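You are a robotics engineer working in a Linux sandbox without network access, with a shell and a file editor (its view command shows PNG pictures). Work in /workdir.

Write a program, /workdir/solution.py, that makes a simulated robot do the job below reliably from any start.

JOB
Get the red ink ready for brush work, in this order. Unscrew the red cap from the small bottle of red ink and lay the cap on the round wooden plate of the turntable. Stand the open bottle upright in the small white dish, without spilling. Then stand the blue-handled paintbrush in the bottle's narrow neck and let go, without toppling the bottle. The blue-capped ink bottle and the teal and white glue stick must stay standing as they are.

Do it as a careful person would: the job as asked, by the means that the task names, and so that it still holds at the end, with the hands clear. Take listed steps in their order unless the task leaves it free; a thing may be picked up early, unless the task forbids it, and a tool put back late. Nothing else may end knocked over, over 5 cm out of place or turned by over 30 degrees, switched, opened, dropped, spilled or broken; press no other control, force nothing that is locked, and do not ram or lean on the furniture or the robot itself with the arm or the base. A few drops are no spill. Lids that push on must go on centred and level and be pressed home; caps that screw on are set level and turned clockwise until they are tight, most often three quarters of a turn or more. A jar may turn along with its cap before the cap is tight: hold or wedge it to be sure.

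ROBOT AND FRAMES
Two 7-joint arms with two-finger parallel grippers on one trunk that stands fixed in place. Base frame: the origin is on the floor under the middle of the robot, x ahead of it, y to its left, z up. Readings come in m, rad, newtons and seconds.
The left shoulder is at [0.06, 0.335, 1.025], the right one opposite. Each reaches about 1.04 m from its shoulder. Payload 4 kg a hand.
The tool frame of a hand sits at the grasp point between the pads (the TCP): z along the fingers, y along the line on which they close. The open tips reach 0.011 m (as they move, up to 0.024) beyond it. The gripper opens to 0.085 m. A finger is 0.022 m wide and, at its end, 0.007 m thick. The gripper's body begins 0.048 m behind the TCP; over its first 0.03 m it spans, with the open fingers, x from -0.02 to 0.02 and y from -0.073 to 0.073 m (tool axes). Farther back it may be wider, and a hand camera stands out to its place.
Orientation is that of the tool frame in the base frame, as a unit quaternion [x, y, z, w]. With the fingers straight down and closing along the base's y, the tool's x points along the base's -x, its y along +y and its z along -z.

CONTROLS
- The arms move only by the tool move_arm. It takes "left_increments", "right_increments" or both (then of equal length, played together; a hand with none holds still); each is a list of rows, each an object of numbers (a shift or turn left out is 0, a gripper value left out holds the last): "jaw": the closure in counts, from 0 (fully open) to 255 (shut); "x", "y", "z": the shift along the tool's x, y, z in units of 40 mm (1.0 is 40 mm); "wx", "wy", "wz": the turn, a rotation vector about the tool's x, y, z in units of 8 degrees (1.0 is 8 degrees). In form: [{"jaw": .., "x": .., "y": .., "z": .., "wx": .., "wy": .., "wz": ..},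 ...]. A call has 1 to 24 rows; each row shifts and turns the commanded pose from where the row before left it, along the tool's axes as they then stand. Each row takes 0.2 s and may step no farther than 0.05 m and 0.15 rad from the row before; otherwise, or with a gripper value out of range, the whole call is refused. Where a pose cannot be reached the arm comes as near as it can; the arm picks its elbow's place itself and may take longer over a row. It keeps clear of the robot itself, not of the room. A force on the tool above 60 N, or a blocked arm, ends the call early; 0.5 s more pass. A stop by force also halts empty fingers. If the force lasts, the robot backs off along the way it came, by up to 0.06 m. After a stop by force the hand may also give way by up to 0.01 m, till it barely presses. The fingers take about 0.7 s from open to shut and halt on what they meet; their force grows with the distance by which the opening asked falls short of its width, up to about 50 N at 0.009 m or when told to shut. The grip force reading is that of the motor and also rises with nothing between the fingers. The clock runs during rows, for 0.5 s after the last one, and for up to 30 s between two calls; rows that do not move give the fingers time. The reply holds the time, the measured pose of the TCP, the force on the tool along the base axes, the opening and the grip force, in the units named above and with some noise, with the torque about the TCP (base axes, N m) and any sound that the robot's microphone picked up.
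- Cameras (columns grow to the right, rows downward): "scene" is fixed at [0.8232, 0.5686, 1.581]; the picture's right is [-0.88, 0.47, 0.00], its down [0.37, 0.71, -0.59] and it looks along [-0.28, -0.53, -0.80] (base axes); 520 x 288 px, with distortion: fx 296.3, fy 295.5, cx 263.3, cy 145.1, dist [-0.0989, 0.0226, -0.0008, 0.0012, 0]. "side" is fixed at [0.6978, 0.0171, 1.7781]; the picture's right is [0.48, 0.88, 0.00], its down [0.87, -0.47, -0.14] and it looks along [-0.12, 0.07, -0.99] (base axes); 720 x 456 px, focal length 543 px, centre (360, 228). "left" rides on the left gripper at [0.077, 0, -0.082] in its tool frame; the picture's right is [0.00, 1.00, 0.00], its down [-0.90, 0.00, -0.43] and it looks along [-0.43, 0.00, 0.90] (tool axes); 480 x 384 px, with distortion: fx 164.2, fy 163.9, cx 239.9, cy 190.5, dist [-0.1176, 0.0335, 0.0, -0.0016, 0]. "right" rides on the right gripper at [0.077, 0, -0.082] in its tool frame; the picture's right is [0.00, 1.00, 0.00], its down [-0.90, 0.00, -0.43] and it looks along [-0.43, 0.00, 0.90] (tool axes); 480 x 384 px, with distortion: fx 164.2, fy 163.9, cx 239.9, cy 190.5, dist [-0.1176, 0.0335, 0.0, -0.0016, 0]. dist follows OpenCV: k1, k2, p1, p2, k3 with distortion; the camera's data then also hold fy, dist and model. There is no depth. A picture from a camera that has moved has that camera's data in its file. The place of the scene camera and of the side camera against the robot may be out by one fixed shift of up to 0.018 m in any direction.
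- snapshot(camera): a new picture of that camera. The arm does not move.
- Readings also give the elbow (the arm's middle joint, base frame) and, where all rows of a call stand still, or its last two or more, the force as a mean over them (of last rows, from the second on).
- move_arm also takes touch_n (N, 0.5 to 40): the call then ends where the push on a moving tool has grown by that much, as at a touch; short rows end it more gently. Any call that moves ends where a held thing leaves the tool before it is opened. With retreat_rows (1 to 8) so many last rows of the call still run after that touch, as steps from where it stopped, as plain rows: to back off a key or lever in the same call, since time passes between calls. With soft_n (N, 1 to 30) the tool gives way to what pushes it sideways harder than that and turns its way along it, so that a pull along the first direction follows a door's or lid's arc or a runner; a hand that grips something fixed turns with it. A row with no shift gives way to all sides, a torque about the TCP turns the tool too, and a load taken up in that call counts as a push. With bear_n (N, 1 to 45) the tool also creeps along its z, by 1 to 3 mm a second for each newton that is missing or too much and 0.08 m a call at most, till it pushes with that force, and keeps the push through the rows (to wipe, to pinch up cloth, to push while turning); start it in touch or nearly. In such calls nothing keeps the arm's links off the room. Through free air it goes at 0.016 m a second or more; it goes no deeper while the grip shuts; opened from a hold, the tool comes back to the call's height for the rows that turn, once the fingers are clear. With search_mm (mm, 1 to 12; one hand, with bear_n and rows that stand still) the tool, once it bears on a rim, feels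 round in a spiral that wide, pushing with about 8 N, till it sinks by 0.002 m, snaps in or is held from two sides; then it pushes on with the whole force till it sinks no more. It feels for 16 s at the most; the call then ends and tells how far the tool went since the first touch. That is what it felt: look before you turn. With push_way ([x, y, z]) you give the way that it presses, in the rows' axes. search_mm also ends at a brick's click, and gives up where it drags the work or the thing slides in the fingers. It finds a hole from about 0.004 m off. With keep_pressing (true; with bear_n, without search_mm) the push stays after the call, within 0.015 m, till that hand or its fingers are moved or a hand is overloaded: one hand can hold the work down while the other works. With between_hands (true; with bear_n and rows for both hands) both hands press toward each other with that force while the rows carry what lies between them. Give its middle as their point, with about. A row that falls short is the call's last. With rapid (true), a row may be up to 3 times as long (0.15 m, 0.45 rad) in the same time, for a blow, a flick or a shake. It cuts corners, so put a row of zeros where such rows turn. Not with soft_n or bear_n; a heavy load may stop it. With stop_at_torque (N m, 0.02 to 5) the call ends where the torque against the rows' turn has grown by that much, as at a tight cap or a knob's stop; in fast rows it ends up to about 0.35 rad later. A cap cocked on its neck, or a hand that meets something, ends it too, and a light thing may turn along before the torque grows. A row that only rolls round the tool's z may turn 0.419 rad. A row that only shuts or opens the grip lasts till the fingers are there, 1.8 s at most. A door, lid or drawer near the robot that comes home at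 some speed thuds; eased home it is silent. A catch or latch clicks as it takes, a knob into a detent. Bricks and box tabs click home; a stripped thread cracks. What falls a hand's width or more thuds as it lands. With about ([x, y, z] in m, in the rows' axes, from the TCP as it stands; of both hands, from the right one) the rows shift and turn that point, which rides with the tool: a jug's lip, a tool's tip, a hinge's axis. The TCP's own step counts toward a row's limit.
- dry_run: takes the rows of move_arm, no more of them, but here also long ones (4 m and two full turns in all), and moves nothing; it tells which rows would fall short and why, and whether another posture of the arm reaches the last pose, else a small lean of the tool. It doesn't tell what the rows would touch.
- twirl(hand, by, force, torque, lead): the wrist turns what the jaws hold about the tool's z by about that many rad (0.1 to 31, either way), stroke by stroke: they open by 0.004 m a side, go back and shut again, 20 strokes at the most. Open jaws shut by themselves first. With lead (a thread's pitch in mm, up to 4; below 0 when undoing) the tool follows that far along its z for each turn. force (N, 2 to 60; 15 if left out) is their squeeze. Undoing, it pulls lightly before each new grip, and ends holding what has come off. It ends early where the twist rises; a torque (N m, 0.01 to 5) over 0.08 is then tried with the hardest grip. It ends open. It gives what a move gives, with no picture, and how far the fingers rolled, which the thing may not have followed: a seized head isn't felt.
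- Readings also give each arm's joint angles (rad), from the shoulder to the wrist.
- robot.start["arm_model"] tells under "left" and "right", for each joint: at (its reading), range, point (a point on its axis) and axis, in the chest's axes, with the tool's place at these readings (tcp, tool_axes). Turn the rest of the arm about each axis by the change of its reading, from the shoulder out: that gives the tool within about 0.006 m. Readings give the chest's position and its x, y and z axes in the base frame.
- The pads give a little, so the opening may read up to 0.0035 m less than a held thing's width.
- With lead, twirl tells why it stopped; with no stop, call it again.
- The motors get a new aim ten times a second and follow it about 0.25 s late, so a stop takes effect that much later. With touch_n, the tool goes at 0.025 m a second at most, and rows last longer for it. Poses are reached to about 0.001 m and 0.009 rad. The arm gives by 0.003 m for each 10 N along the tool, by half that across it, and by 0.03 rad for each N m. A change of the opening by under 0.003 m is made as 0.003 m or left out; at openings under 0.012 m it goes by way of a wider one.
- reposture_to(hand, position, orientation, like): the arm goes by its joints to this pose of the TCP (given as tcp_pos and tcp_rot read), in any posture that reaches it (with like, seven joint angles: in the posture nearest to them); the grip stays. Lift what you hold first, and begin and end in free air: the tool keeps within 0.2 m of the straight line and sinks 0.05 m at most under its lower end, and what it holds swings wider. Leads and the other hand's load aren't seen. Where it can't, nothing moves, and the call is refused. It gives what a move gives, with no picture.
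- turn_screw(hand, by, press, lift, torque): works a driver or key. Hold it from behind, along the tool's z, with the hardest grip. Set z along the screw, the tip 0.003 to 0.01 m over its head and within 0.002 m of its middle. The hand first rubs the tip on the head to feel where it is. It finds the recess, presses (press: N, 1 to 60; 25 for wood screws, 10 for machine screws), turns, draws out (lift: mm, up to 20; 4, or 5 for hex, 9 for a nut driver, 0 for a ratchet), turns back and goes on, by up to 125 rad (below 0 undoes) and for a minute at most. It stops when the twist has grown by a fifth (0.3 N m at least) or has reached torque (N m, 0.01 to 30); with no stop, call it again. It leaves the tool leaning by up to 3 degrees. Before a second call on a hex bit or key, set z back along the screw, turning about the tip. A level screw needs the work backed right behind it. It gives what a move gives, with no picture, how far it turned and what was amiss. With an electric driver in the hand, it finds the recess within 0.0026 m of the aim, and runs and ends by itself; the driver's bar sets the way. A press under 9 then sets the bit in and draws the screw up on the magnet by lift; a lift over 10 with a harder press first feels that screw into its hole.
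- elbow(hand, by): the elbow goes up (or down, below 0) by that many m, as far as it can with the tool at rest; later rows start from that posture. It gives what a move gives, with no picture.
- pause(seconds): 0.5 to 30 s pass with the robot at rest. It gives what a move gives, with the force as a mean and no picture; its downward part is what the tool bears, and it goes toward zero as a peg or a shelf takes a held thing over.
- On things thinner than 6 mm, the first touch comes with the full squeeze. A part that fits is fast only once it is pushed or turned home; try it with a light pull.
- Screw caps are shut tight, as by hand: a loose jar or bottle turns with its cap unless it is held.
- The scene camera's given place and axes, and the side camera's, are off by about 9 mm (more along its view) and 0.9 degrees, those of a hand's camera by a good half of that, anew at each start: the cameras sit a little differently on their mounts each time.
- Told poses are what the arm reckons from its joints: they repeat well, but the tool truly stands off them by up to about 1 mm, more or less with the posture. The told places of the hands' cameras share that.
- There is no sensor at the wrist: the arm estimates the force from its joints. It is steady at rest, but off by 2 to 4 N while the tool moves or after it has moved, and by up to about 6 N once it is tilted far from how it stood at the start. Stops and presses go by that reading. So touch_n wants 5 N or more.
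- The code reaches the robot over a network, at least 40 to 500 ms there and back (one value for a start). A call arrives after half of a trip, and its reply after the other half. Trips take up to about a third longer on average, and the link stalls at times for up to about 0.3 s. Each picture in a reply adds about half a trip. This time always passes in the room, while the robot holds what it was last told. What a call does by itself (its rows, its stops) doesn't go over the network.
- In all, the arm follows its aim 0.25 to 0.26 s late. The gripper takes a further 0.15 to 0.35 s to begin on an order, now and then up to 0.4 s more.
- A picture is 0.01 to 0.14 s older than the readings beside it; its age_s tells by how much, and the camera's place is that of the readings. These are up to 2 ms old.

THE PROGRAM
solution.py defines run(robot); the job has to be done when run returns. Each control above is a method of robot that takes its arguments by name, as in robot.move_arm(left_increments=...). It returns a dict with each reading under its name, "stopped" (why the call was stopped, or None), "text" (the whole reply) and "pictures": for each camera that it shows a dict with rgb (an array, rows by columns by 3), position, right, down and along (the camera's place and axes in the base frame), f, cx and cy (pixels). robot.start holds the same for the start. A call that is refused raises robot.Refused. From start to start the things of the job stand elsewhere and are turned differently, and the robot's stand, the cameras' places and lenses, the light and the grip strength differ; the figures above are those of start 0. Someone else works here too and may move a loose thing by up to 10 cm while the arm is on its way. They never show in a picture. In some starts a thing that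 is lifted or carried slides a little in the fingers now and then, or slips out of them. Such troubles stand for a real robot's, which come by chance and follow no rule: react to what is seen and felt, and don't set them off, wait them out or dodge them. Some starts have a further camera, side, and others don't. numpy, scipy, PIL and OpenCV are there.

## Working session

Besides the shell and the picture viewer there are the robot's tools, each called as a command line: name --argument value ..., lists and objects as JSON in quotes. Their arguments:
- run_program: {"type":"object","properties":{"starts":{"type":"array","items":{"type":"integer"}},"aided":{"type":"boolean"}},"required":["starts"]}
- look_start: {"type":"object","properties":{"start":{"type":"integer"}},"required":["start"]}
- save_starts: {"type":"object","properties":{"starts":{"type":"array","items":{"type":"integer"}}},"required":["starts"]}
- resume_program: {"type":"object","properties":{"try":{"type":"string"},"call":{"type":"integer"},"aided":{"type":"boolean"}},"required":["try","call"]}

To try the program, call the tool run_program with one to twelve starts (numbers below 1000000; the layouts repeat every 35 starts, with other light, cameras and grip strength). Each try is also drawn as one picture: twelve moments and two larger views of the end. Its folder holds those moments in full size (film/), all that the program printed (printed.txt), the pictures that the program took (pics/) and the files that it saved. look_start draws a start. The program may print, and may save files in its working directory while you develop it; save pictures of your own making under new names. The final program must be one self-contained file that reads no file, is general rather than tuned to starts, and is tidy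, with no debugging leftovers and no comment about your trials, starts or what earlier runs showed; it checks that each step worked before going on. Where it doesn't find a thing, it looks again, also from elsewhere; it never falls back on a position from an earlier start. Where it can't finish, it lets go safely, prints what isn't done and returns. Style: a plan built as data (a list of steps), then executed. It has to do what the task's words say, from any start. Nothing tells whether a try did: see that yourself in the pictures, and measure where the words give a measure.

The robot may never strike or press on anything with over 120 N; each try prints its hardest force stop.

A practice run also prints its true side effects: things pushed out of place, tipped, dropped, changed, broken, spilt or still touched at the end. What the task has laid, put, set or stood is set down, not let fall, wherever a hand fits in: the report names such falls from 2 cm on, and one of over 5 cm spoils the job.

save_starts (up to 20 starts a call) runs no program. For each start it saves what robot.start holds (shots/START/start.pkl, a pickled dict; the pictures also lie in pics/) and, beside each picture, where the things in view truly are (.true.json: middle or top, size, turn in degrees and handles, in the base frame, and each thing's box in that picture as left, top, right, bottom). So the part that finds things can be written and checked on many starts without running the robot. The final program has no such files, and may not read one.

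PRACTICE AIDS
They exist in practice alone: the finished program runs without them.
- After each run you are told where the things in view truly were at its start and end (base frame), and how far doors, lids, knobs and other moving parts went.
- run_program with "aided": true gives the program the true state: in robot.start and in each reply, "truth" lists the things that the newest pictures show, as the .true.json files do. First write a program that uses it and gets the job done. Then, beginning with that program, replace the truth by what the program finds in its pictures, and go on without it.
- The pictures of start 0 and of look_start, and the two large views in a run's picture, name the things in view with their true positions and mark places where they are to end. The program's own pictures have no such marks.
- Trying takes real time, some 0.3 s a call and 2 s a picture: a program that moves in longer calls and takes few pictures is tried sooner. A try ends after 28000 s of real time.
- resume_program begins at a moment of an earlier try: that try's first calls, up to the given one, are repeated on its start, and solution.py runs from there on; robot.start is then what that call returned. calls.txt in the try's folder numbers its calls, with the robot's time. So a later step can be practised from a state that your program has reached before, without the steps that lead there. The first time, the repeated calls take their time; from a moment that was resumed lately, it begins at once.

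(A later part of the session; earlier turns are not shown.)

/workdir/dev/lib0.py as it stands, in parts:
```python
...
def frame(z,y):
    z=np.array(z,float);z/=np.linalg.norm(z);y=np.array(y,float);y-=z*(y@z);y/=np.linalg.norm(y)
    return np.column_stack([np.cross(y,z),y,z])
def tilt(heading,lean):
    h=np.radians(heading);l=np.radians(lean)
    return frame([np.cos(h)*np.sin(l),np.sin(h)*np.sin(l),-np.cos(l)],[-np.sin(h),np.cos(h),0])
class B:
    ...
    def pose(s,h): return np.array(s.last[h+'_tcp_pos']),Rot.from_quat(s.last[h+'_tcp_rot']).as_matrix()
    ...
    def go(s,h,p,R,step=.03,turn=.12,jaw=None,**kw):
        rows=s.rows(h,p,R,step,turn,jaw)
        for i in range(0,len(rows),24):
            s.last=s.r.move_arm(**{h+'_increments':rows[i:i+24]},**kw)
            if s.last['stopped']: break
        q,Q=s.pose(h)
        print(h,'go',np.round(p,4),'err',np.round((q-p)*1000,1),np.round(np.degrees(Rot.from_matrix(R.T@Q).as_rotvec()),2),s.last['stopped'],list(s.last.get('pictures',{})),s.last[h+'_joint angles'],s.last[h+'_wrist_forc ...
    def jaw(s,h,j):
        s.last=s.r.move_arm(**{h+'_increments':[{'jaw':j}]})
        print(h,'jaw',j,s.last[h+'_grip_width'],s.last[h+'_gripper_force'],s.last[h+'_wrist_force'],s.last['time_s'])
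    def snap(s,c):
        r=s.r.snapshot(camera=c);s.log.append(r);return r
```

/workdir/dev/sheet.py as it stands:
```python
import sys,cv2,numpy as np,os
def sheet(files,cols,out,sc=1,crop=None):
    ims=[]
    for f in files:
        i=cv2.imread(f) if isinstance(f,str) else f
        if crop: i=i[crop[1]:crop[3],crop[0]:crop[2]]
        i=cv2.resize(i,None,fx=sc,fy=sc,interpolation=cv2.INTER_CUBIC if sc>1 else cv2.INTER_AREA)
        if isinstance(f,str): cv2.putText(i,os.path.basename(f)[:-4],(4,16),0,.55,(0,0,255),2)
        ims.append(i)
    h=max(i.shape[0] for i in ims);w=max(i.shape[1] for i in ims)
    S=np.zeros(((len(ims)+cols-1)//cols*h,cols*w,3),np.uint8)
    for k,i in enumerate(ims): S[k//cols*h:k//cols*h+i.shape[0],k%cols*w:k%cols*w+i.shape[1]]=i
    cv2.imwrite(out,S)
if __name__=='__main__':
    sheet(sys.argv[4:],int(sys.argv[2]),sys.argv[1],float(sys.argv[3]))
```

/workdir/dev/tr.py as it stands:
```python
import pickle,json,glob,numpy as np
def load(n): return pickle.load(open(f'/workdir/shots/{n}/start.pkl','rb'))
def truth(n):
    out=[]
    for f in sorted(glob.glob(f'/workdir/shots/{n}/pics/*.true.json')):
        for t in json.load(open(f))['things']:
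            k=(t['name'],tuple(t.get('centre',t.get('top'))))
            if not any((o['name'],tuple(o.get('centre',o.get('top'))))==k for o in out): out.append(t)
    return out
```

View /workdir/dev/a.png

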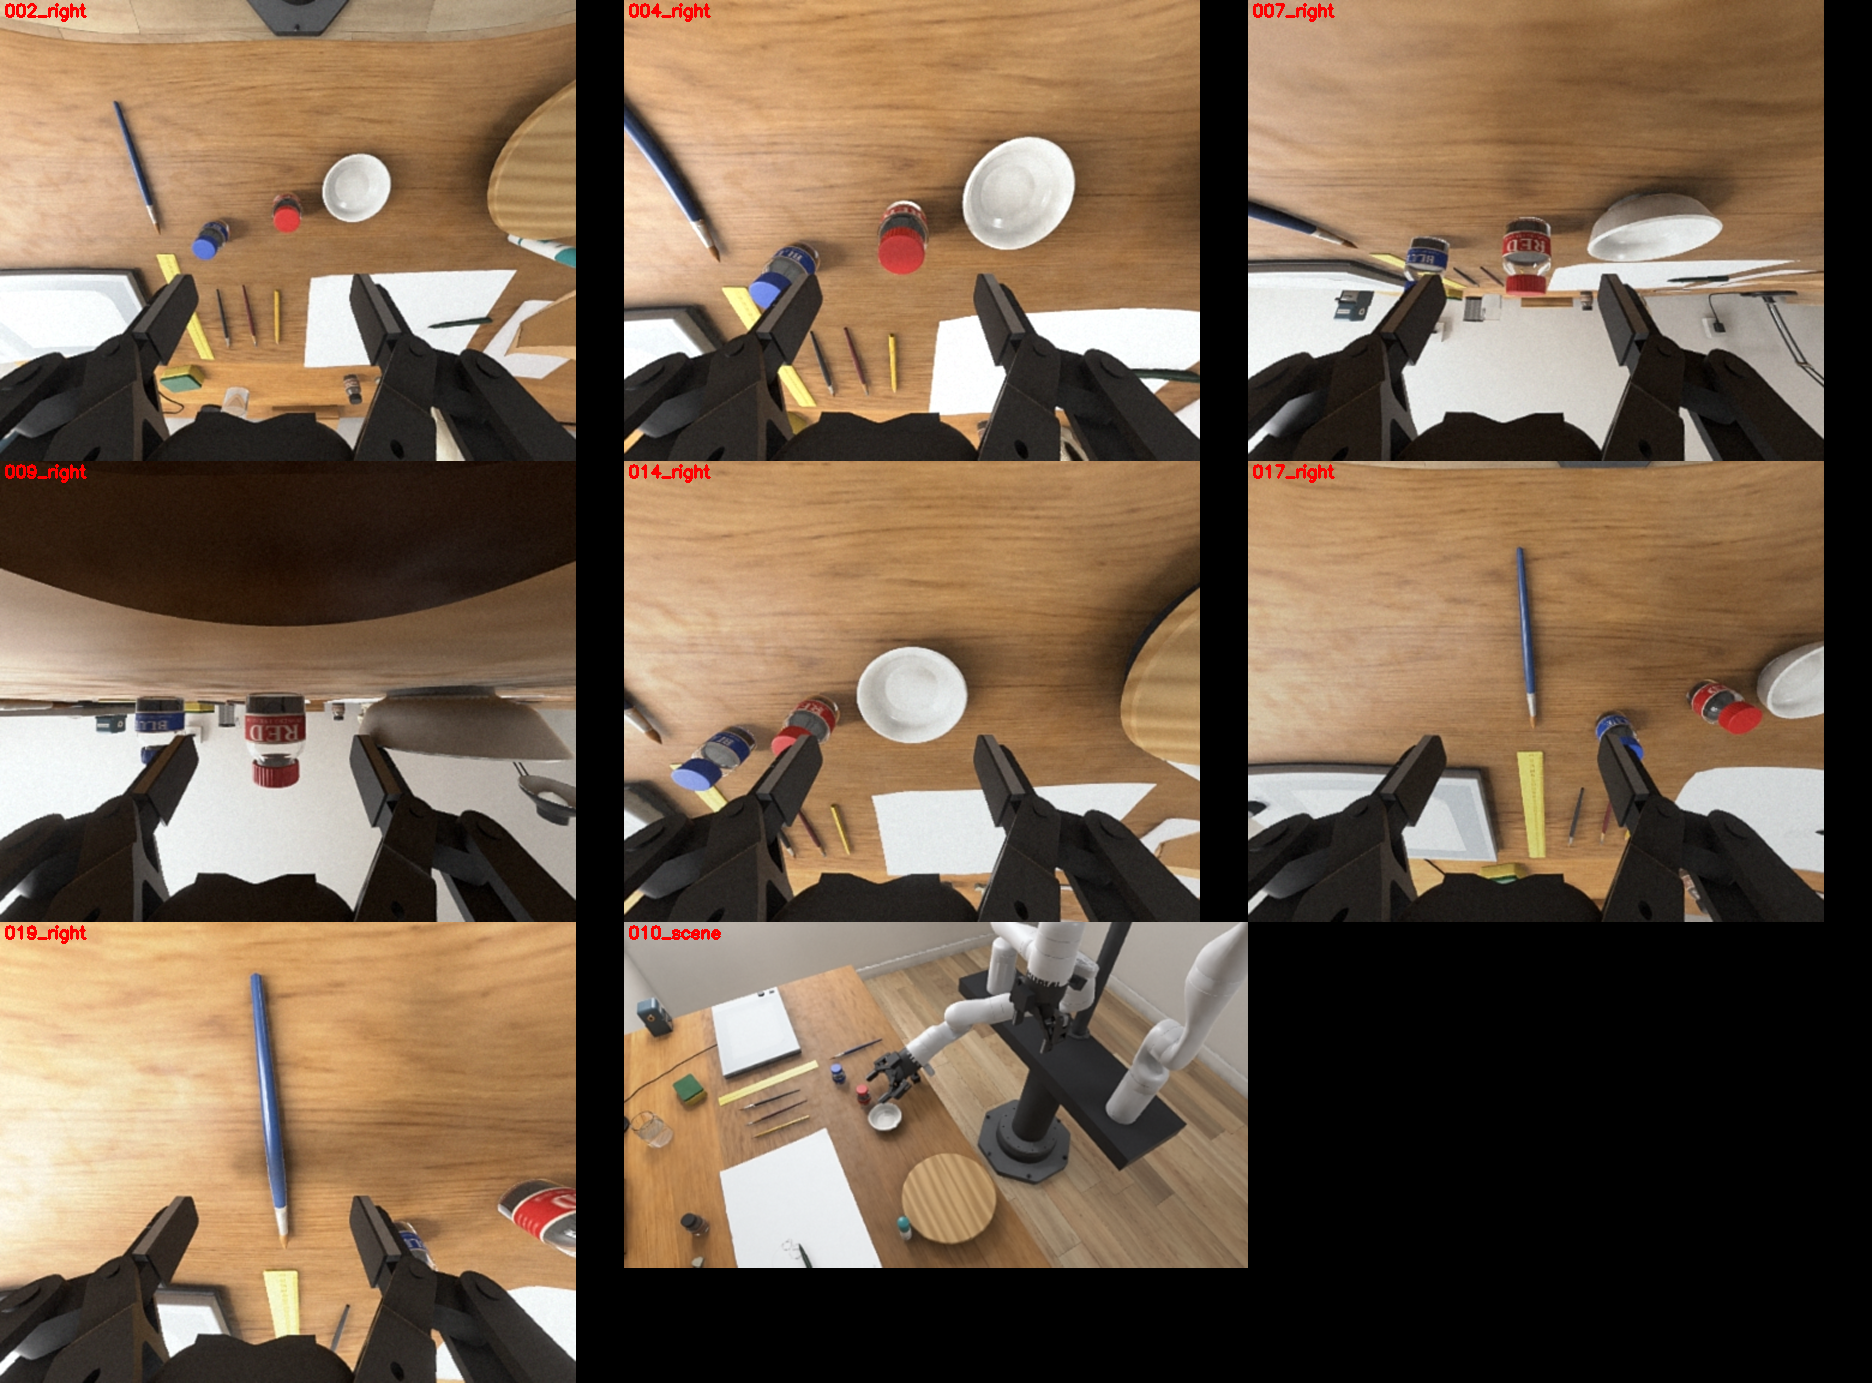

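```bash
cd /workdir/runs/003_start0/pics; cat 009_right.json; echo; cat 019_right.json; python3 - <<'E'
import cv2,numpy as np
a=cv2.imread('009_right.png')[180:285,185:275]; b=cv2.imread('004_right.png')[105:235,200:385]; c=cv2.imread('009_right.png')[180:260,295:480]
a=cv2.resize(a,None,fx=7,fy=7,interpolation=cv2.INTER_CUBIC)
b=cv2.resize(b,None,fx=3.3,fy=3.3,interpolation=cv2.INTER_CUBIC);c=cv2.resize(c,None,fx=3.3,fy=3.3,interpolation=cv2.INTER_CUBIC)
S=np.zeros((735,1250,3),np.uint8);S[:735,:630]=a;S[:b.shape[0],635:635+b.shape[1]]=b;S[440:440+c.shape[0],635:635+c.shape[1]]=c
cv2.imwrite('/workdir/dev/a.png',S)
E
cd /workdir; python3 - <<'E'
import sys; sys.path.insert(0,'dev')
from tr import *
from scipy.spatial.transform import Rotation as Rot
for n in range(0,35,3):
    s=load(n)
    o=''
    for h in ('left','right'):
        p=s['pictures'][h];R=Rot.from_quat(s[h+'_tcp_rot']).as_matrix()
        o+=f"{h} {np.round(R.T@(p['position']-s[h+'_tcp_pos']),3)} {np.round(R.T@p['along'],2)} {p['f']} {p['cx']} {p['cy']} {p['dist'][:2]} "
    print(n,o)
E
```

```text
{"position": [0.5706, -0.051, 0.7597], "right": [-0.0003, 1.0, 0.0038], "down": [0.0743, -0.0038, 0.9972], "along": [0.9972, 0.0006, -0.0743], "f": 164.2, "cx": 239.9, "cy": 190.5, "fy": 163.9, "dist": [-0.1176, 0.0335, 0.0, -0.0016, 0], "model": "radial", "age_s": 0.047}
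{"position": [0.6115, -0.2602, 0.8805], "right": [0.0056, 1.0, 0.0018], "down": [0.9005, -0.0059, 0.4348], "along": [0.4348, -0.0007, -0.9005], "f": 164.2, "cx": 239.9, "cy": 190.5, "fy": 163.9, "dist": [-0.1176, 0.0335, 0.0, -0.0016, 0], "model": "radial", "age_s": 0.046}0 left [ 0.077  0.    -0.081] [-0.43 -0.    0.9 ] 164.2 239.9 190.5 [-0.1176  0.0335] right [ 0.078 -0.001 -0.081] [-0.43 -0.    0.9 ] 164.2 239.9 190.5 [-0.1176  0.0335] 
3 left [ 0.077  0.    -0.081] [-0.43 -0.    0.9 ] 164.2 239.9 190.5 [-0.1176  0.0335] right [ 0.078 -0.    -0.081] [-0.43 -0.    0.9 ] 164.2 239.9 190.5 [-0.1176  0.0335] 
6 left [ 0.077 -0.    -0.081] [-0.43  0.    0.9 ] 164.2 239.9 190.5 [-0.1176  0.0335] right [ 0.077 -0.001 -0.081] [-0.43 -0.    0.9 ] 164.2 239.9 190.5 [-0.1176  0.0335] 
9 left [ 0.076  0.    -0.081] [-0.43  0.    0.9 ] 164.2 239.9 190.5 [-0.1176  0.0335] right [ 0.076  0.001 -0.081] [-0.43  0.    0.9 ] 164.2 239.9 190.5 [-0.1176  0.0335] 
12 left [ 0.077 -0.    -0.082] [-0.43 -0.    0.9 ] 164.2 239.9 190.5 [-0.1176  0.0335] right [ 0.076 -0.    -0.081] [-0.43 -0.    0.9 ] 164.2 239.9 190.5 [-0.1176  0.0335] 
15 left [ 0.076 -0.    -0.082] [-0.43  0.    0.9 ] 164.2 239.9 190.5 [-0.1176  0.0335] right [ 0.076  0.001 -0.081] [-0.43  0.    0.9 ] 164.2 239.9 190.5 [-0.1176  0.0335] 
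18 left [ 0.077  0.    -0.082] [-0.43  0.    0.9 ] 164.2 239.9 190.5 [-0.1176  0.0335] right [ 0.078  0.    -0.081] [-0.43  0.    0.9 ] 164.2 239.9 190.5 [-0.1176  0.0335] 
21 left [ 0.077 -0.    -0.082] [-0.43  0.    0.9 ] 164.2 239.9 190.5 [-0.1176  0.0335] right [ 0.077 -0.001 -0.081] [-0.43  0.    0.9 ] 164.2 239.9 190.5 [-0.1176  0.0335] 
24 left [ 0.077  0.    -0.081] [-0.43 -0.    0.9 ] 164.2 239.9 190.5 [-0.1176  0.0335] right [ 0.079 -0.    -0.081] [-0.43  0.    0.9 ] 164.2 239.9 190.5 [-0.1176  0.0335] 
27 left [ 0.077  0.001 -0.081] [-0.43 -0.    0.9 ] 164.2 239.9 190.5 [-0.1176  0.0335] right [ 0.078  0.001 -0.081] [-0.43 -0.    0.9 ] 164.2 239.9 190.5 [-0.1176  0.0335] 
30 left [ 0.077 -0.001 -0.081] [-0.43 -0.    0.9 ] 164.2 239.9 190.5 [-0.1176  0.0335] right [ 0.077 -0.001 -0.081] [-0.43 -0.    0.9 ] 164.2 239.9 190.5 [-0.1176  0.0335] 
33 left [ 0.077  0.    -0.082] [-0.43 -0.    0.9 ] 164.2 239.9 190.5 [-0.1176  0.0335] right [ 0.078  0.001 -0.081] [-0.43 -0.    0.9 ] 164.2 239.9 190.5 [-0.1176  0.0335] 
```

View /workdir/dev/a.png

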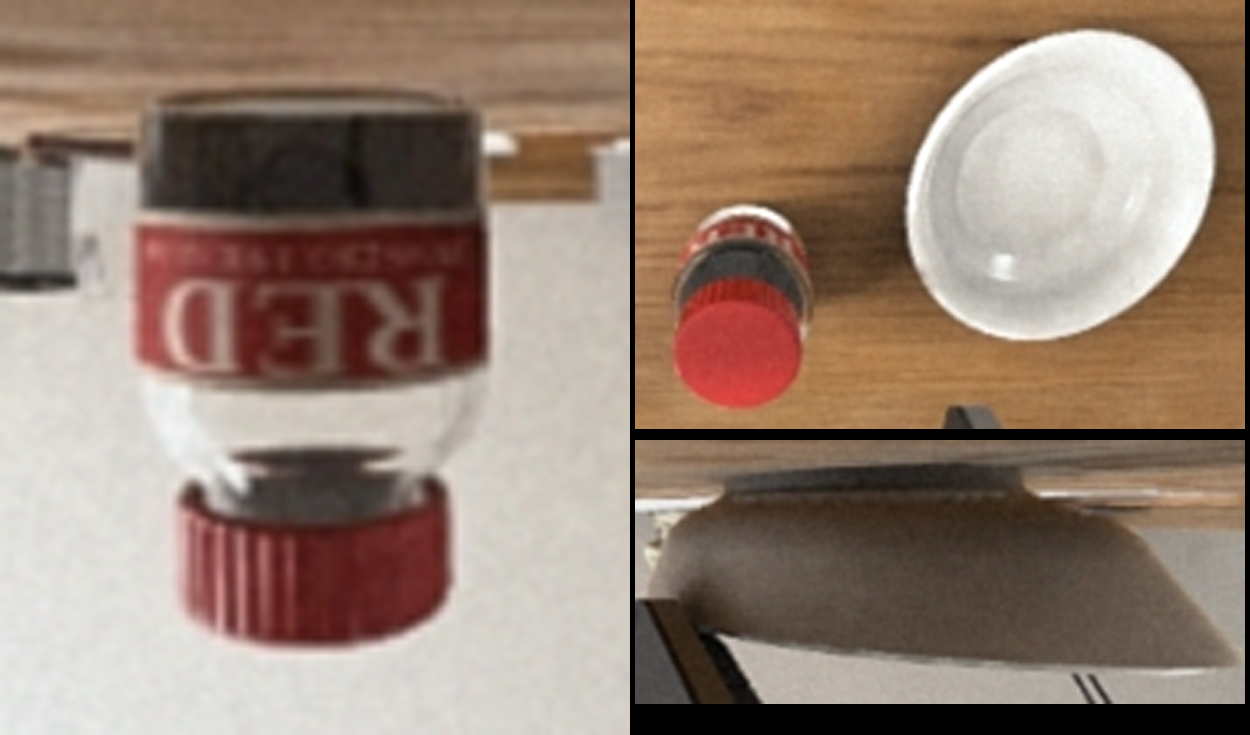

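```bash
cd /workdir; cat > dev/kin.py <<'E'
import numpy as np
from scipy.spatial.transform import Rotation as Rot
def rodr(a,t):
    K=np.array([[0,-a[2],a[1]],[a[2],0,-a[0]],[-a[1],a[0],0]]);return np.eye(3)+np.sin(t)*K+(1-np.cos(t))*K@K
class Kin:
    def __init__(s,start,h):
        m=start['arm_model'][h];C=np.array(start['chest axes']).T;c=np.array(start['chest position'])
        s.at=np.array(m['at']);s.rng=np.array(m['range']);s.pt=np.array(m['point'])@C.T+c
        s.ax=np.array(m['axis'])@C.T;s.ax/=np.linalg.norm(s.ax,axis=1)[:,None]
        s.tcp=C@m['tcp']+c;s.R=Rot.from_matrix(C@np.array(m['tool_axes']).T).as_matrix();s.side=1 if h=='left' else -1
    def fk(s,q):
        R=np.eye(3);t=np.zeros(3);P=[];A=[]
        for i in range(7):
            P.append(R@s.pt[i]+t);A.append(R@s.ax[i]);r=rodr(s.ax[i],q[i]-s.at[i])
            t=t+R@(s.pt[i]-r@s.pt[i]);R=R@r
        return R@s.tcp+t,R@s.R,np.array(P),np.array(A)
    def ik(s,p,R,q0,it=80,up=.5):
        q=np.array(q0,float)
        for k in range(it):
            t,Q,P,A=s.fk(q)
            e=np.r_[p-t,.3*Rot.from_matrix(R@Q.T).as_rotvec()]
            J=np.vstack([np.cross(A,t-P).T,.3*A.T]);Ji=J.T@np.linalg.inv(J@J.T+1e-4*np.eye(6))
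            g=np.zeros(7);g[:3]=np.cross(A[:3],P[3]-P[:3])@np.array([0,.3*s.side,1])
            d=Ji@e+(np.eye(7)-Ji@J)@g*(up if k<it-15 else 0);d*=min(1,.3/max(1e-9,abs(d).max()))
            q=q+d;q[[0,2,4,6]]=(q[[0,2,4,6]]+np.pi)%(2*np.pi)-np.pi
            q[[1,3,5]]=np.clip(q[[1,3,5]],s.rng[[1,3,5],0]+.03,s.rng[[1,3,5],1]-.03)
        return q,np.linalg.norm(e),P
E
python3 - <<'E'
import sys; sys.path.insert(0,'dev')
from tr import *; from kin import *; from lib0 import *
np.set_printoptions(precision=3,suppress=True)
s=load(0);K={h:Kin(s,h) for h in('left','right')}
print(K['right'].fk([0.867, 0.845, 0.412, 1.712, 1.052, 0.126, 1.454])[0])
F=np.diag([-1,-1,1])
for h,p,R in [('right',[.58,-.04,.775],tilt(50,75)@F),('right',[.58,-.04,.775],tilt(30,75)@F),('right',[.58,-.04,.775],tilt(80,75)@F),('left',[.58,-.04,.82],tilt(50,0)@F),('left',[.72,-.05,.82],tilt(-30,25)),('left',[.72,-.05,.82],tilt(-30,25)@F),('right',[.67,-.26,.77],tilt(0,45)@F),('right',[.69,.04,.9],tilt(30,45))]:
    q,e,P=K[h].ik(np.array(p),R,K[h].at);print(h,q,round(e,4),P[3],P[5])
L=pickle.load(open('runs/003_start0/explore1.pkl','rb'))
print(L[0].keys())
E
```

```text
[ 0.66 -0.05  0.82]
right [-0.146  1.315 -0.41   2.099  0.707 -1.193  0.475] 0.0 [ 0.461 -0.395  1.134] [ 0.388 -0.269  0.855]
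right [ 0.22   1.318 -0.321  2.207  0.123 -1.622  0.366] 0.0 [ 0.458 -0.247  1.132] [ 0.321 -0.19   0.855]
right [-0.218  1.281 -0.314  1.669 -1.497  1.011  2.916] 0.0 [ 0.452 -0.423  1.147] [ 0.528 -0.334  0.855]
left [ 0.493  1.011 -0.304  0.994  0.279  1.172 -1.642] 0.0 [0.376 0.167 1.25 ] [ 0.58 -0.04  1.13]
left [ 0.403  1.025 -0.274  1.06   0.367  0.659  2.925] 0.0 [0.392 0.195 1.245] [0.607 0.016 1.101]
left [ 0.496  1.005 -0.055  1.066  0.073  0.636 -0.041] 0.0 [0.375 0.166 1.251] [0.607 0.015 1.101]
right [-0.102  0.932 -0.396  2.017 -0.531 -0.668  0.563] 0.0 [ 0.394 -0.37   1.278] [ 0.451 -0.26   0.989]
right [ 0.481  0.744 -0.084  1.587  1.131  0.059  2.038] 0.0 [ 0.315 -0.203  1.335] [ 0.501 -0.069  1.119]
dict_keys(['stopped', 'text', 'taken', 'truth', 'pictures'])
```

```bash
cd /workdir; cat dev/lib0.py > solution.py; cat >> solution.py <<'E'
F=np.diag([-1.,-1,1])
def tr(b,names):
    for t in b.last.get('truth',[]):
        if t['name'] in names and t['centre'][1]>-.15: print('   T',{k:t[k] for k in t if k in('name','centre','yaw','tilt')})
def rep(b,h,p,R):
    b.last=b.r.reposture_to(hand=h,position=list(map(float,p)),orientation=list(map(float,Rot.from_matrix(R).as_quat())))
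    print('rep',b.last[h+'_tcp_pos'],b.last[h+'_joint angles'],b.last['time_s'])
def run(robot):
    b=B(robot)
    for j in (50,100,150,200,230,255,60): b.jaw('left',j)
    for i in range(3):
        b.last=robot.move_arm(left_increments=[{'x':0}]*3);print(b.last['left_tcp_pos'],b.last['left_tcp_rot'])
    for i in range(3):
        b.last=robot.move_arm(left_increments=[{'x':-.025}]);print(b.last['left_tcp_pos'],b.last['left_tcp_rot'])
    R=tilt(-30,25)@F
    rep(b,'left',[.6,.05,.98],R)
    b.go('left',[.72,-.05,.88],R);b.snap('left')
    b.go('left',[.72,-.05,.822],R,step=.015);b.snap('left')
    b.jaw('left',255);tr(b,['ink bottle','ink bottle cap'])
    b.go('left',[.72,-.05,.842],R,step=.01)
    b.go('left',[.60,-.07,.842],R,step=.02);b.snap('left');tr(b,['ink bottle','ink bottle cap'])
    b.go('left',[.60,-.07,.815],R,step=.005,touch_n=6);tr(b,['ink bottle','ink bottle cap'])
    b.jaw('left',60)
    b.go('left',[.60,-.07,.9],R)
    Rl=tilt(50,0)@F
    b.go('left',[.60,-.07,.9],Rl);b.snap('left');tr(b,['ink bottle','ink bottle cap'])
    Rr=tilt(50,75)@F;z=Rr[:,2];g=np.array([.6,-.07,.772])-.008*z
    rep(b,'right',g-.08*z+[0,0,.08],Rr)
    b.go('right',g-.06*z,Rr,jaw=50);b.snap('right');b.snap('left')
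    b.go('right',g,Rr,step=.015);b.snap('right')
    b.jaw('right',255);tr(b,['ink bottle','ink bottle cap'])
    b.go('left',[.60,-.07,.82],Rl,step=.015,jaw=100);print(b.last['text']);b.snap('left');b.snap('right');b.snap('scene');b.snap('side')
    for sg in(1,-1): print(robot.dry_run(left_increments=[{'wz':sg*1.25}]*12)['text'])
E
```

```text
(no output)
```

run_program --starts '[0]' --aided true

```text
start 0: the program ran to its end; ended at 50 s after 41 calls; force stops 0; side effects: ink red is still touched; picture: runs/004_start0/film.png
truly, at the start (base frame, m): ink bottle middle [0.72, -0.05, 0.778], turned -90.0 degrees; turntable top [0.65, 0.33, 0.795], turned -90.0 degrees; mixing dish middle [0.69, 0.041, 0.765], turned 109.0 degrees; ink brush middle [0.67, -0.26, 0.755], turned -90.0 degrees; ink bottle middle [0.76, -0.16, 0.778], turned -90.0 degrees; glue stick middle [0.775, 0.354, 0.798], turned -82.0 degrees; ink bottle cap middle [0.72, -0.05, 0.803], turned -90.0 degrees; ink bottle cap middle [0.76, -0.16, 0.803], turned -90.0 degrees; turntable plate middle [0.65, 0.33, 0.788], turned to -0.0 degrees (shut 0.0, open 360.0); model turntable middle [0.65, 0.33, 0.765], turned -90.0 degrees
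truly, at the end (base frame, m): ink bottle middle [0.601, -0.069, 0.778], turned -89.0 degrees; turntable top [0.65, 0.33, 0.795], turned -90.0 degrees; mixing dish middle [0.69, 0.041, 0.765], turned 109.0 degrees; ink brush middle [0.67, -0.26, 0.755], turned -90.0 degrees; ink bottle middle [0.76, -0.16, 0.778], turned -90.0 degrees; glue stick middle [0.775, 0.354, 0.798], turned -82.0 degrees; ink bottle cap middle [0.601, -0.069, 0.803], turned -89.0 degrees; ink bottle cap middle [0.76, -0.16, 0.803], turned -90.0 degrees; graphite pencil middle [0.966, -0.073, 0.754], turned -2.0 degrees; dip pen middle [0.965, -0.127, 0.754], turned 95.0 degrees; ink brush middle [0.975, -0.184, 0.754], turned -95.0 degrees; turntable plate middle [0.65, 0.33, 0.788], turned to -0.0 degrees (shut 0.0, open 360.0); ruler middle [0.96, -0.255, 0.751], turned 2.0 degrees; model turntable middle [0.65, 0.33, 0.765], turned -90.0 degrees
truly, parts that move: turntable plate turns from 0 (shut) to 360 (open) degrees: -0 at the start, -0 to -0 on the way, -0 at the end
] 31.0
   T {'name': 'ink bottle', 'centre': [0.601, -0.07, 0.778], 'yaw': -90.0, 'tilt': 0}
   T {'name': 'ink bottle cap', 'centre': [0.601, -0.07, 0.803], 'yaw': -90.0, 'tilt': 0}
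left jaw 60 0.0651 0.0 [-1.6, -1.0, 0.1] 32.2
left go [ 0.6  -0.07  0.9 ] err [-0.5  0.2 -0.3] [0.05 0.21 0.05] None [] [1.063, 0.789, 0.726, 1.436, -0.726, 0.709, 0.387] [-1.2, -1.7, -0.5] 33.3
left go [ 0.6  -0.07  0.9 ] err [ 0.2 -0.1  0. ] [ 0.27  0.51 -0.05] None [] [0.894, 1.122, 0.995, 0.667, -0.848, 1.611, -1.222] [0.5, -0.5, 2.3] 36.5
   T {'name': 'ink bottle', 'centre': [0.601, -0.07, 0.778], 'yaw': -89.0, 'tilt': 0}
   T {'name': 'ink bottle cap', 'centre': [0.601, -0.07, 0.803], 'yaw': -89.0, 'tilt': 0}
rep [0.5452, -0.1349, 0.8745] [-0.944, 1.73, -1.356, 2.311, -0.173, -0.552, 1.92] 42.9
right go [ 0.5578 -0.1203  0.7896] err [ 0.3 -0.5 -0.2] [-0.44  0.1  -0.17] None [] [-0.937, 1.951, -1.236, 2.189, 0.01, -0.506, 1.998] [1.6, -0.5, -2.5] 44.1
right go [ 0.595  -0.0759  0.7741] err [-0.3 -0.3  3.6] [ 0.2  -1.15 -0.03] None [] [-0.77, 1.946, -1.283, 2.061, -0.003, -0.524, 1.955] [-2.5, -5.8, 8.1] 45.9
right jaw 255 0.0407 49.7 [3.8, 0.8, 8.0] 47.8
   T {'name': 'ink bottle', 'centre': [0.601, -0.069, 0.778], 'yaw': -89.0, 'tilt': 0}
   T {'name': 'ink bottle cap', 'centre': [0.6, -0.069, 0.803], 'yaw': -89.0, 'tilt': 0}
left go [ 0.6  -0.07  0.82] err [-0.8 -0.5 -0.6] [-0.32 -0.4  -0.05] None [] [0.932, 1.194, 0.979, 0.824, -0.901, 1.438, -1.141] [-1.9, -2.8, -0.1] 49.6
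time_s: 49.6
left_tcp_pos: [0.5992, -0.0705, 0.8194]
left_tcp_rot: [0.906, 0.423, -0.002, 0.004]
left_wrist_force: [-1.9, -2.8, -0.1]
left_ft_torque: [0.43, -0.23, 0.11]
left_grip_width: 0.0524
left_gripper_force: 0.0
left_joint angles: [0.932, 1.194, 0.979, 0.824, -0.901, 1.438, -1.141]
left_elbow: [0.3008, 0.019, 1.175]
right_tcp_pos: [0.5956, -0.0755, 0.7776]
right_tcp_rot: [0.723, 0.34, 0.544, -0.255]
right_wrist_force: [4.1, -2.0, 7.0]
right_ft_torque: [-0.6, 0.29, 0.38]
right_grip_width: 0.0407
right_gripper_force: 49.7
right_joint angles: [-0.771, 1.958, -1.299, 2.056, -0.037, -0.522, 1.998]
right_elbow: [0.3339, -0.61, 0.8711]
left joints allow a turn about the tool's z of: [4.538, -1.92]
chest position: [-0.0, 0.0001, 1.0248]
chest axes: [[1.0, 0.0, 0.0001], [0.0, 1.0, -0.0001], [-0.0001, 0.0001, 1.0]]
every row is in reach
left hand would fall short: row 12 (row 12: joint 7 at its end (1 is at the shoulder); short by 0.001 m and 0.07 rad; another posture of the arm reaches the last pose)
```

```bash
cd /workdir/runs/004_start0; head -32 printed.txt | cut -c1-220; cd pics; ls | grep png | tr '\n' ' '; python3 /workdir/dev/sheet.py /workdir/dev/a.png 4 1 $(ls *.png | grep -v ^000 | grep -v side)
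```

```text
left jaw 50 0.0683 0.0 [0.2, -0.1, 0.2] 0.9
left jaw 100 0.0524 0.0 [0.0, -0.2, 0.0] 2.1
left jaw 150 0.0352 0.1 [0.1, 0.0, 0.1] 3.3
left jaw 200 0.0184 0.1 [0.0, 0.0, 0.1] 4.4
left jaw 230 0.0087 0.0 [0.0, -0.2, 0.0] 5.6
left jaw 255 0.0 40.3 [-0.1, -0.1, -0.1] 6.7
left jaw 60 0.0655 0.1 [0.0, -0.1, 0.0] 8.3
[0.4074, 0.2132, 1.103] [0.0, 1.0, 0.0, 0.0]
[0.4074, 0.2132, 1.1031] [0.0, 1.0, 0.0, 0.0]
[0.4074, 0.2132, 1.103] [0.0, 1.0, 0.0, 0.0]
[0.4082, 0.2125, 1.1031] [0.0, 1.0, 0.0, 0.0]
[0.4099, 0.2131, 1.1033] [0.0, 1.0, 0.0, 0.0]
[0.4098, 0.2131, 1.1032] [0.0, 1.0, 0.0, 0.0]
rep [0.5994, 0.05, 0.9801] [0.955, 0.557, 0.778, 1.567, -0.66, 0.799, 0.567] 21.0
left go [ 0.72 -0.05  0.88] err [ 0.4  0.  -0.7] [ 0.15 -0.28  0.07] None [] [0.801, 1.002, 0.696, 1.021, -0.766, 0.894, 0.407] [-1.4, -1.3, 0.8] 23.0
left go [ 0.72  -0.05   0.822] err [-0.3 -0.3  0.1] [-0.39 -0.14 -0.05] None [] [0.798, 1.065, 0.665, 1.082, -0.841, 0.784, 0.48] [-1.3, -1.1, 1.6] 24.4
left jaw 255 0.0315 49.9 [-1.4, -1.0, 1.6] 25.9
   T {'name': 'ink bottle', 'centre': [0.72, -0.051, 0.778], 'yaw': -90.0, 'tilt': 0}
   T {'name': 'ink bottle cap', 'centre': [0.72, -0.051, 0.803], 'yaw': -90.0, 'tilt': 0}
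left go [ 0.72  -0.05   0.842] err [0.  0.4 0.3] [ 0.21 -0.07  0.08] None [] [0.805, 1.04, 0.682, 1.07, -0.815, 0.817, 0.456] [0.3, -1.8, -1.2] 27.0
left go [ 0.6   -0.07   0.842] err [ 0.2 -1.1 -0.9] [0.1  0.45 0.09] None [] [1.037, 0.866, 0.665, 1.489, -0.831, 0.585, 0.482] [-2.0, -1.5, -0.6] 29.0
   T {'name': 'ink bottle', 'centre': [0.601, -0.071, 0.797], 'yaw': -90.0, 'tilt': 1}
   T {'name': 'ink bottle cap', 'centre': [0.6, -0.072, 0.822], 'yaw': -90.0, 'tilt': 1}
left go [ 0.6   -0.07   0.815] err [0.8 0.  7.2] [-0.36 -0.26 -0.3 ] stopped in row 6 (left hand): the force on the tool changed by as much as was asked; the commanded pose now lies on the row's line, as far along as the
   T {'name': 'ink bottle', 'centre': [0.601, -0.07, 0.778], 'yaw': -90.0, 'tilt': 0}
   T {'name': 'ink bottle cap', 'centre': [0.601, -0.07, 0.803], 'yaw': -90.0, 'tilt': 0}
left jaw 60 0.0651 0.0 [-1.6, -1.0, 0.1] 32.2
left go [ 0.6  -0.07  0.9 ] err [-0.5  0.2 -0.3] [0.05 0.21 0.05] None [] [1.063, 0.789, 0.726, 1.436, -0.726, 0.709, 0.387] [-1.2, -1.7, -0.5] 33.3
left go [ 0.6  -0.07  0.9 ] err [ 0.2 -0.1  0. ] [ 0.27  0.51 -0.05] None [] [0.894, 1.122, 0.995, 0.667, -0.848, 1.611, -1.222] [0.5, -0.5, 2.3] 36.5
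   T {'name': 'ink bottle', 'centre': [0.601, -0.07, 0.778], 'yaw': -89.0, 'tilt': 0}
   T {'name': 'ink bottle cap', 'centre': [0.601, -0.07, 0.803], 'yaw': -89.0, 'tilt': 0}
rep [0.5452, -0.1349, 0.8745] [-0.944, 1.73, -1.356, 2.311, -0.173, -0.552, 1.92] 42.9
000_left.png 000_right.png 000_scene.png 000_side.png 019_left.png 021_left.png 026_left.png 032_left.png 036_right.png 037_left.png 039_right.png 043_left.png 044_right.png 045_scene.png 046_side.png 
```

View /workdir/dev/a.png

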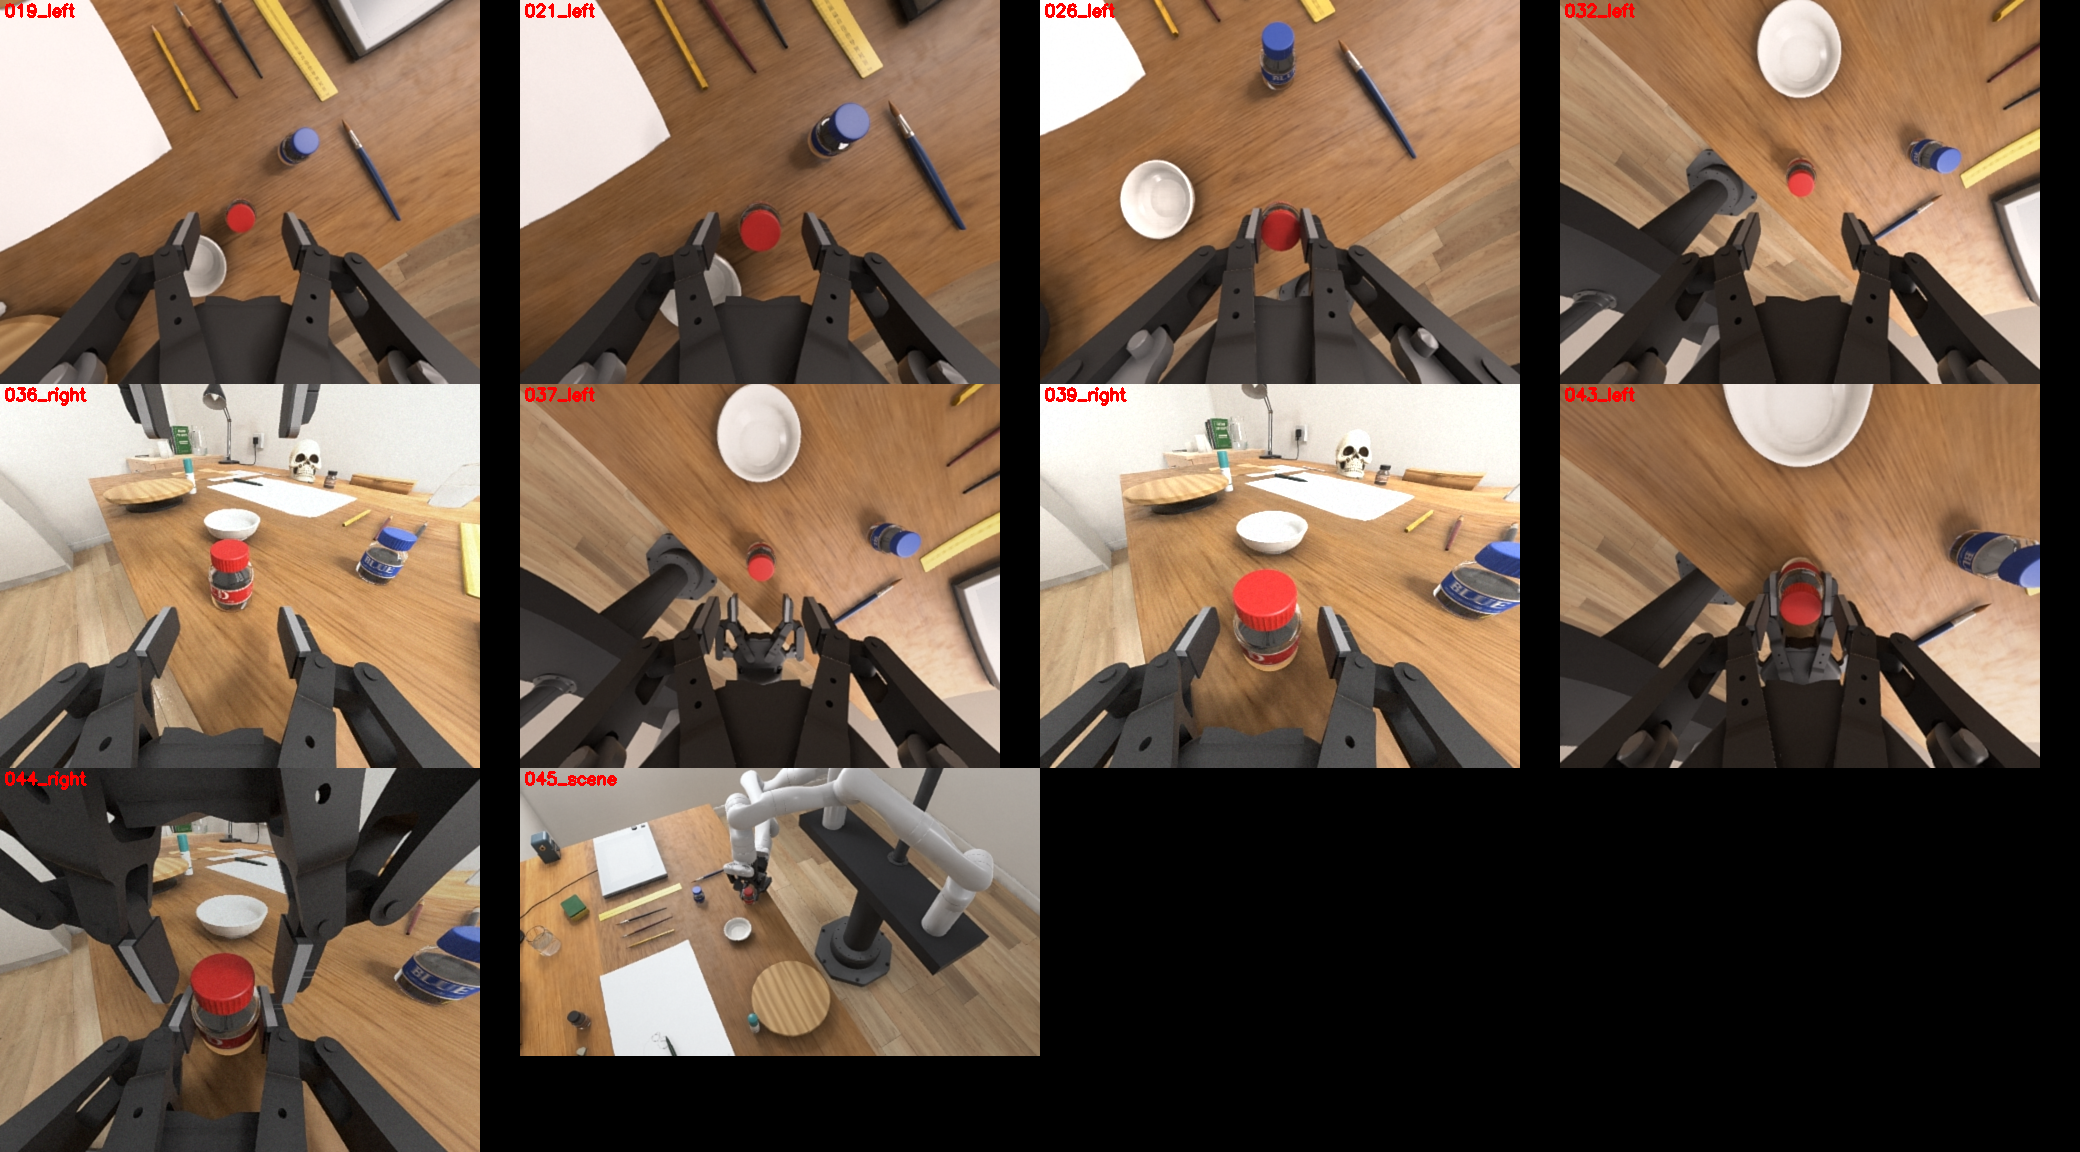

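```bash
cd /workdir; cat dev/lib0.py > solution.py; cat >> solution.py <<'E'
F=np.diag([-1.,-1,1])
def rep(b,h,p,R):
    b.last=b.r.reposture_to(hand=h,position=list(map(float,p)),orientation=list(map(float,Rot.from_matrix(R).as_quat())))
    print('rep',b.last[h+'_tcp_pos'],b.last[h+'_joint angles'],b.last['time_s'])
def run(robot):
    b=B(robot)
    rep(b,'left',[.5,.14,1.05],tilt(-90,115.5)@F)
    b.go('right',[.5,-.1,1.0],tilt(0,0))
    out=[]
    def sn(): out.append((b.snap('left')['pictures']['left'],b.pose('right'),b.last['right_grip_width']))
    sn();b.jaw('right',135);sn();b.jaw('right',255);sn()
    b.go('right',[.5,-.1,1.0],tilt(-90,0));sn();b.jaw('right',135);sn();b.jaw('right',0);sn()
    pickle.dump(out,open('prof.pkl','wb'))
E
```

```text
(no output)
```

run_program --starts '[0]'

```text
start 0: the program crashed; ended at 0 s after 1 calls; force stops 0; side effects: none; picture: runs/005_start0/film.png
truly, at the start (base frame, m): ink bottle middle [0.72, -0.05, 0.778], turned -90.0 degrees; turntable top [0.65, 0.33, 0.795], turned -90.0 degrees; mixing dish middle [0.69, 0.041, 0.765], turned 109.0 degrees; ink brush middle [0.67, -0.26, 0.755], turned -90.0 degrees; ink bottle middle [0.76, -0.16, 0.778], turned -90.0 degrees; glue stick middle [0.775, 0.354, 0.798], turned -82.0 degrees; ink bottle cap middle [0.72, -0.05, 0.803], turned -90.0 degrees; ink bottle cap middle [0.76, -0.16, 0.803], turned -90.0 degrees; turntable plate middle [0.65, 0.33, 0.788], turned to -0.0 degrees (shut 0.0, open 360.0); model turntable middle [0.65, 0.33, 0.765], turned -90.0 degrees
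truly, at the end (base frame, m): ink bottle middle [0.72, -0.05, 0.778], turned -90.0 degrees; turntable top [0.65, 0.33, 0.795], turned -90.0 degrees; mixing dish middle [0.69, 0.041, 0.765], turned 109.0 degrees; ink brush middle [0.67, -0.26, 0.755], turned -90.0 degrees; ink bottle middle [0.76, -0.16, 0.778], turned -90.0 degrees; glue stick middle [0.775, 0.354, 0.798], turned -82.0 degrees; ink bottle cap middle [0.72, -0.05, 0.803], turned -90.0 degrees; ink bottle cap middle [0.76, -0.16, 0.803], turned -90.0 degrees; turntable plate middle [0.65, 0.33, 0.788], turned to -0.0 degrees (shut 0.0, open 360.0); model turntable middle [0.65, 0.33, 0.765], turned -90.0 degrees
truly, parts that move: turntable plate turns from 0 (shut) to 360 (open) degrees: -0 at the start, -0 to -0 on the way, -0 at the end
Traceback (most recent call last):
  File "solution.py", line 41, in run
    rep(b,'left',[.5,.14,1.05],tilt(-90,115.5)@F)
    ~~~^^^^^^^^^^^^^^^^^^^^^^^^^^^^^^^^^^^^^^^^^^
  File "solution.py", line 37, in rep
    b.last=b.r.reposture_to(hand=h,position=list(map(float,p)),orientation=list(map(float,Rot.from_matrix(R).as_quat())))
           ~~~~~~~~~~~~~~~~^^^^^^^^^^^^^^^^^^^^^^^^^^^^^^^^^^^^^^^^^^^^^^^^^^^^^^^^^^^^^^^^^^^^^^^^^^^^^^^^^^^^^^^^^^^^^^
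Refused: it found no way there; nothing moved
```

```bash
cd /workdir; cat dev/lib0.py > solution.py; cat >> solution.py <<'E'
F=np.diag([-1.,-1,1])
def rep(b,h,p,R):
    b.last=b.r.reposture_to(hand=h,position=list(map(float,p)),orientation=list(map(float,Rot.from_matrix(R).as_quat())))
    print('rep',b.last[h+'_tcp_pos'],b.last[h+'_joint angles'],b.last['time_s'])
def run(robot):
    b=B(robot)
    R=frame([.5,.866,0],[0,0,1])
    b.go('left',[.5,.3,1.1],tilt(0,0))
    rep(b,'right',[.55,.03,.95],R)
    b.go('left',[.58,-.0,1.07],tilt(0,0))
    out=[]
    def sn(): out.append((b.snap('left')['pictures']['left'],b.pose('right'),b.last['right_grip_width']))
    sn();b.jaw('right',135);sn();b.jaw('right',255);sn()
    b.go('right',[.55,.03,.95],frame([.5,.866,0],[.866,-.5,0]));sn();b.jaw('right',135);sn();b.jaw('right',0);sn()
    pickle.dump(out,open('prof.pkl','wb'))
E
```

```text
(no output)
```

run_program --starts '[0]' --aided true

```text
start 0: the program ran to its end; ended at 20 s after 14 calls; force stops 0; side effects: none; picture: runs/006_start0/film.png
truly, at the start (base frame, m): ink bottle middle [0.72, -0.05, 0.778], turned -90.0 degrees; turntable top [0.65, 0.33, 0.795], turned -90.0 degrees; mixing dish middle [0.69, 0.041, 0.765], turned 109.0 degrees; ink brush middle [0.67, -0.26, 0.755], turned -90.0 degrees; ink bottle middle [0.76, -0.16, 0.778], turned -90.0 degrees; glue stick middle [0.775, 0.354, 0.798], turned -82.0 degrees; ink bottle cap middle [0.72, -0.05, 0.803], turned -90.0 degrees; ink bottle cap middle [0.76, -0.16, 0.803], turned -90.0 degrees; turntable plate middle [0.65, 0.33, 0.788], turned to -0.0 degrees (shut 0.0, open 360.0); model turntable middle [0.65, 0.33, 0.765], turned -90.0 degrees
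truly, at the end (base frame, m): ink bottle middle [0.72, -0.05, 0.778], turned -90.0 degrees; turntable top [0.65, 0.33, 0.795], turned -90.0 degrees; mixing dish middle [0.69, 0.041, 0.765], turned 109.0 degrees; ink brush middle [0.67, -0.26, 0.755], turned -90.0 degrees; ink bottle middle [0.76, -0.16, 0.778], turned -90.0 degrees; glue stick middle [0.775, 0.354, 0.798], turned -82.0 degrees; ink bottle cap middle [0.72, -0.05, 0.803], turned -90.0 degrees; ink bottle cap middle [0.76, -0.16, 0.803], turned -90.0 degrees; turntable plate middle [0.65, 0.33, 0.788], turned to -0.0 degrees (shut 0.0, open 360.0)
truly, parts that move: turntable plate turns from 0 (shut) to 360 (open) degrees: -0 at the start, -0 to -0 on the way, -0 at the end
left go [0.5 0.3 1.1] err [ 0.3  0.7 -0.3] [0.11 0.23 0.  ] None [] [-0.077, 0.319, -0.202, 1.307, 0.061, 1.522, 3.023] [0.0, -2.2, -0.1] 1.6
rep [0.5501, 0.0293, 0.9507] [-0.452, 1.435, -1.091, 2.145, 0.7, -0.784, 2.436] 8.5
left go [ 0.58 -0.    1.07] err [ 0.2  0.2 -0.2] [-0.11  0.    0.  ] None [] [0.504, 0.841, -0.244, 0.511, 0.187, 1.801, 2.517] [-0.8, 0.0, 0.9] 11.4
right jaw 135 0.0405 0.1 [0.1, -2.7, -0.8] 12.9
right jaw 255 0.0 33.5 [0.1, -2.7, -0.8] 14.1
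right go [0.55 0.03 0.95] err [ 0.2 -0.2  0.1] [-0.09 -0.13  0.26] None [] [-0.543, 1.798, -1.452, 2.145, 0.206, -0.569, 1.62] [2.0, -1.8, -0.8] 17.5
right jaw 135 0.04 0.0 [2.0, -2.3, -0.5] 19.0
right jaw 0 0.0851 0.2 [2.0, -2.3, -0.5] 20.4
```

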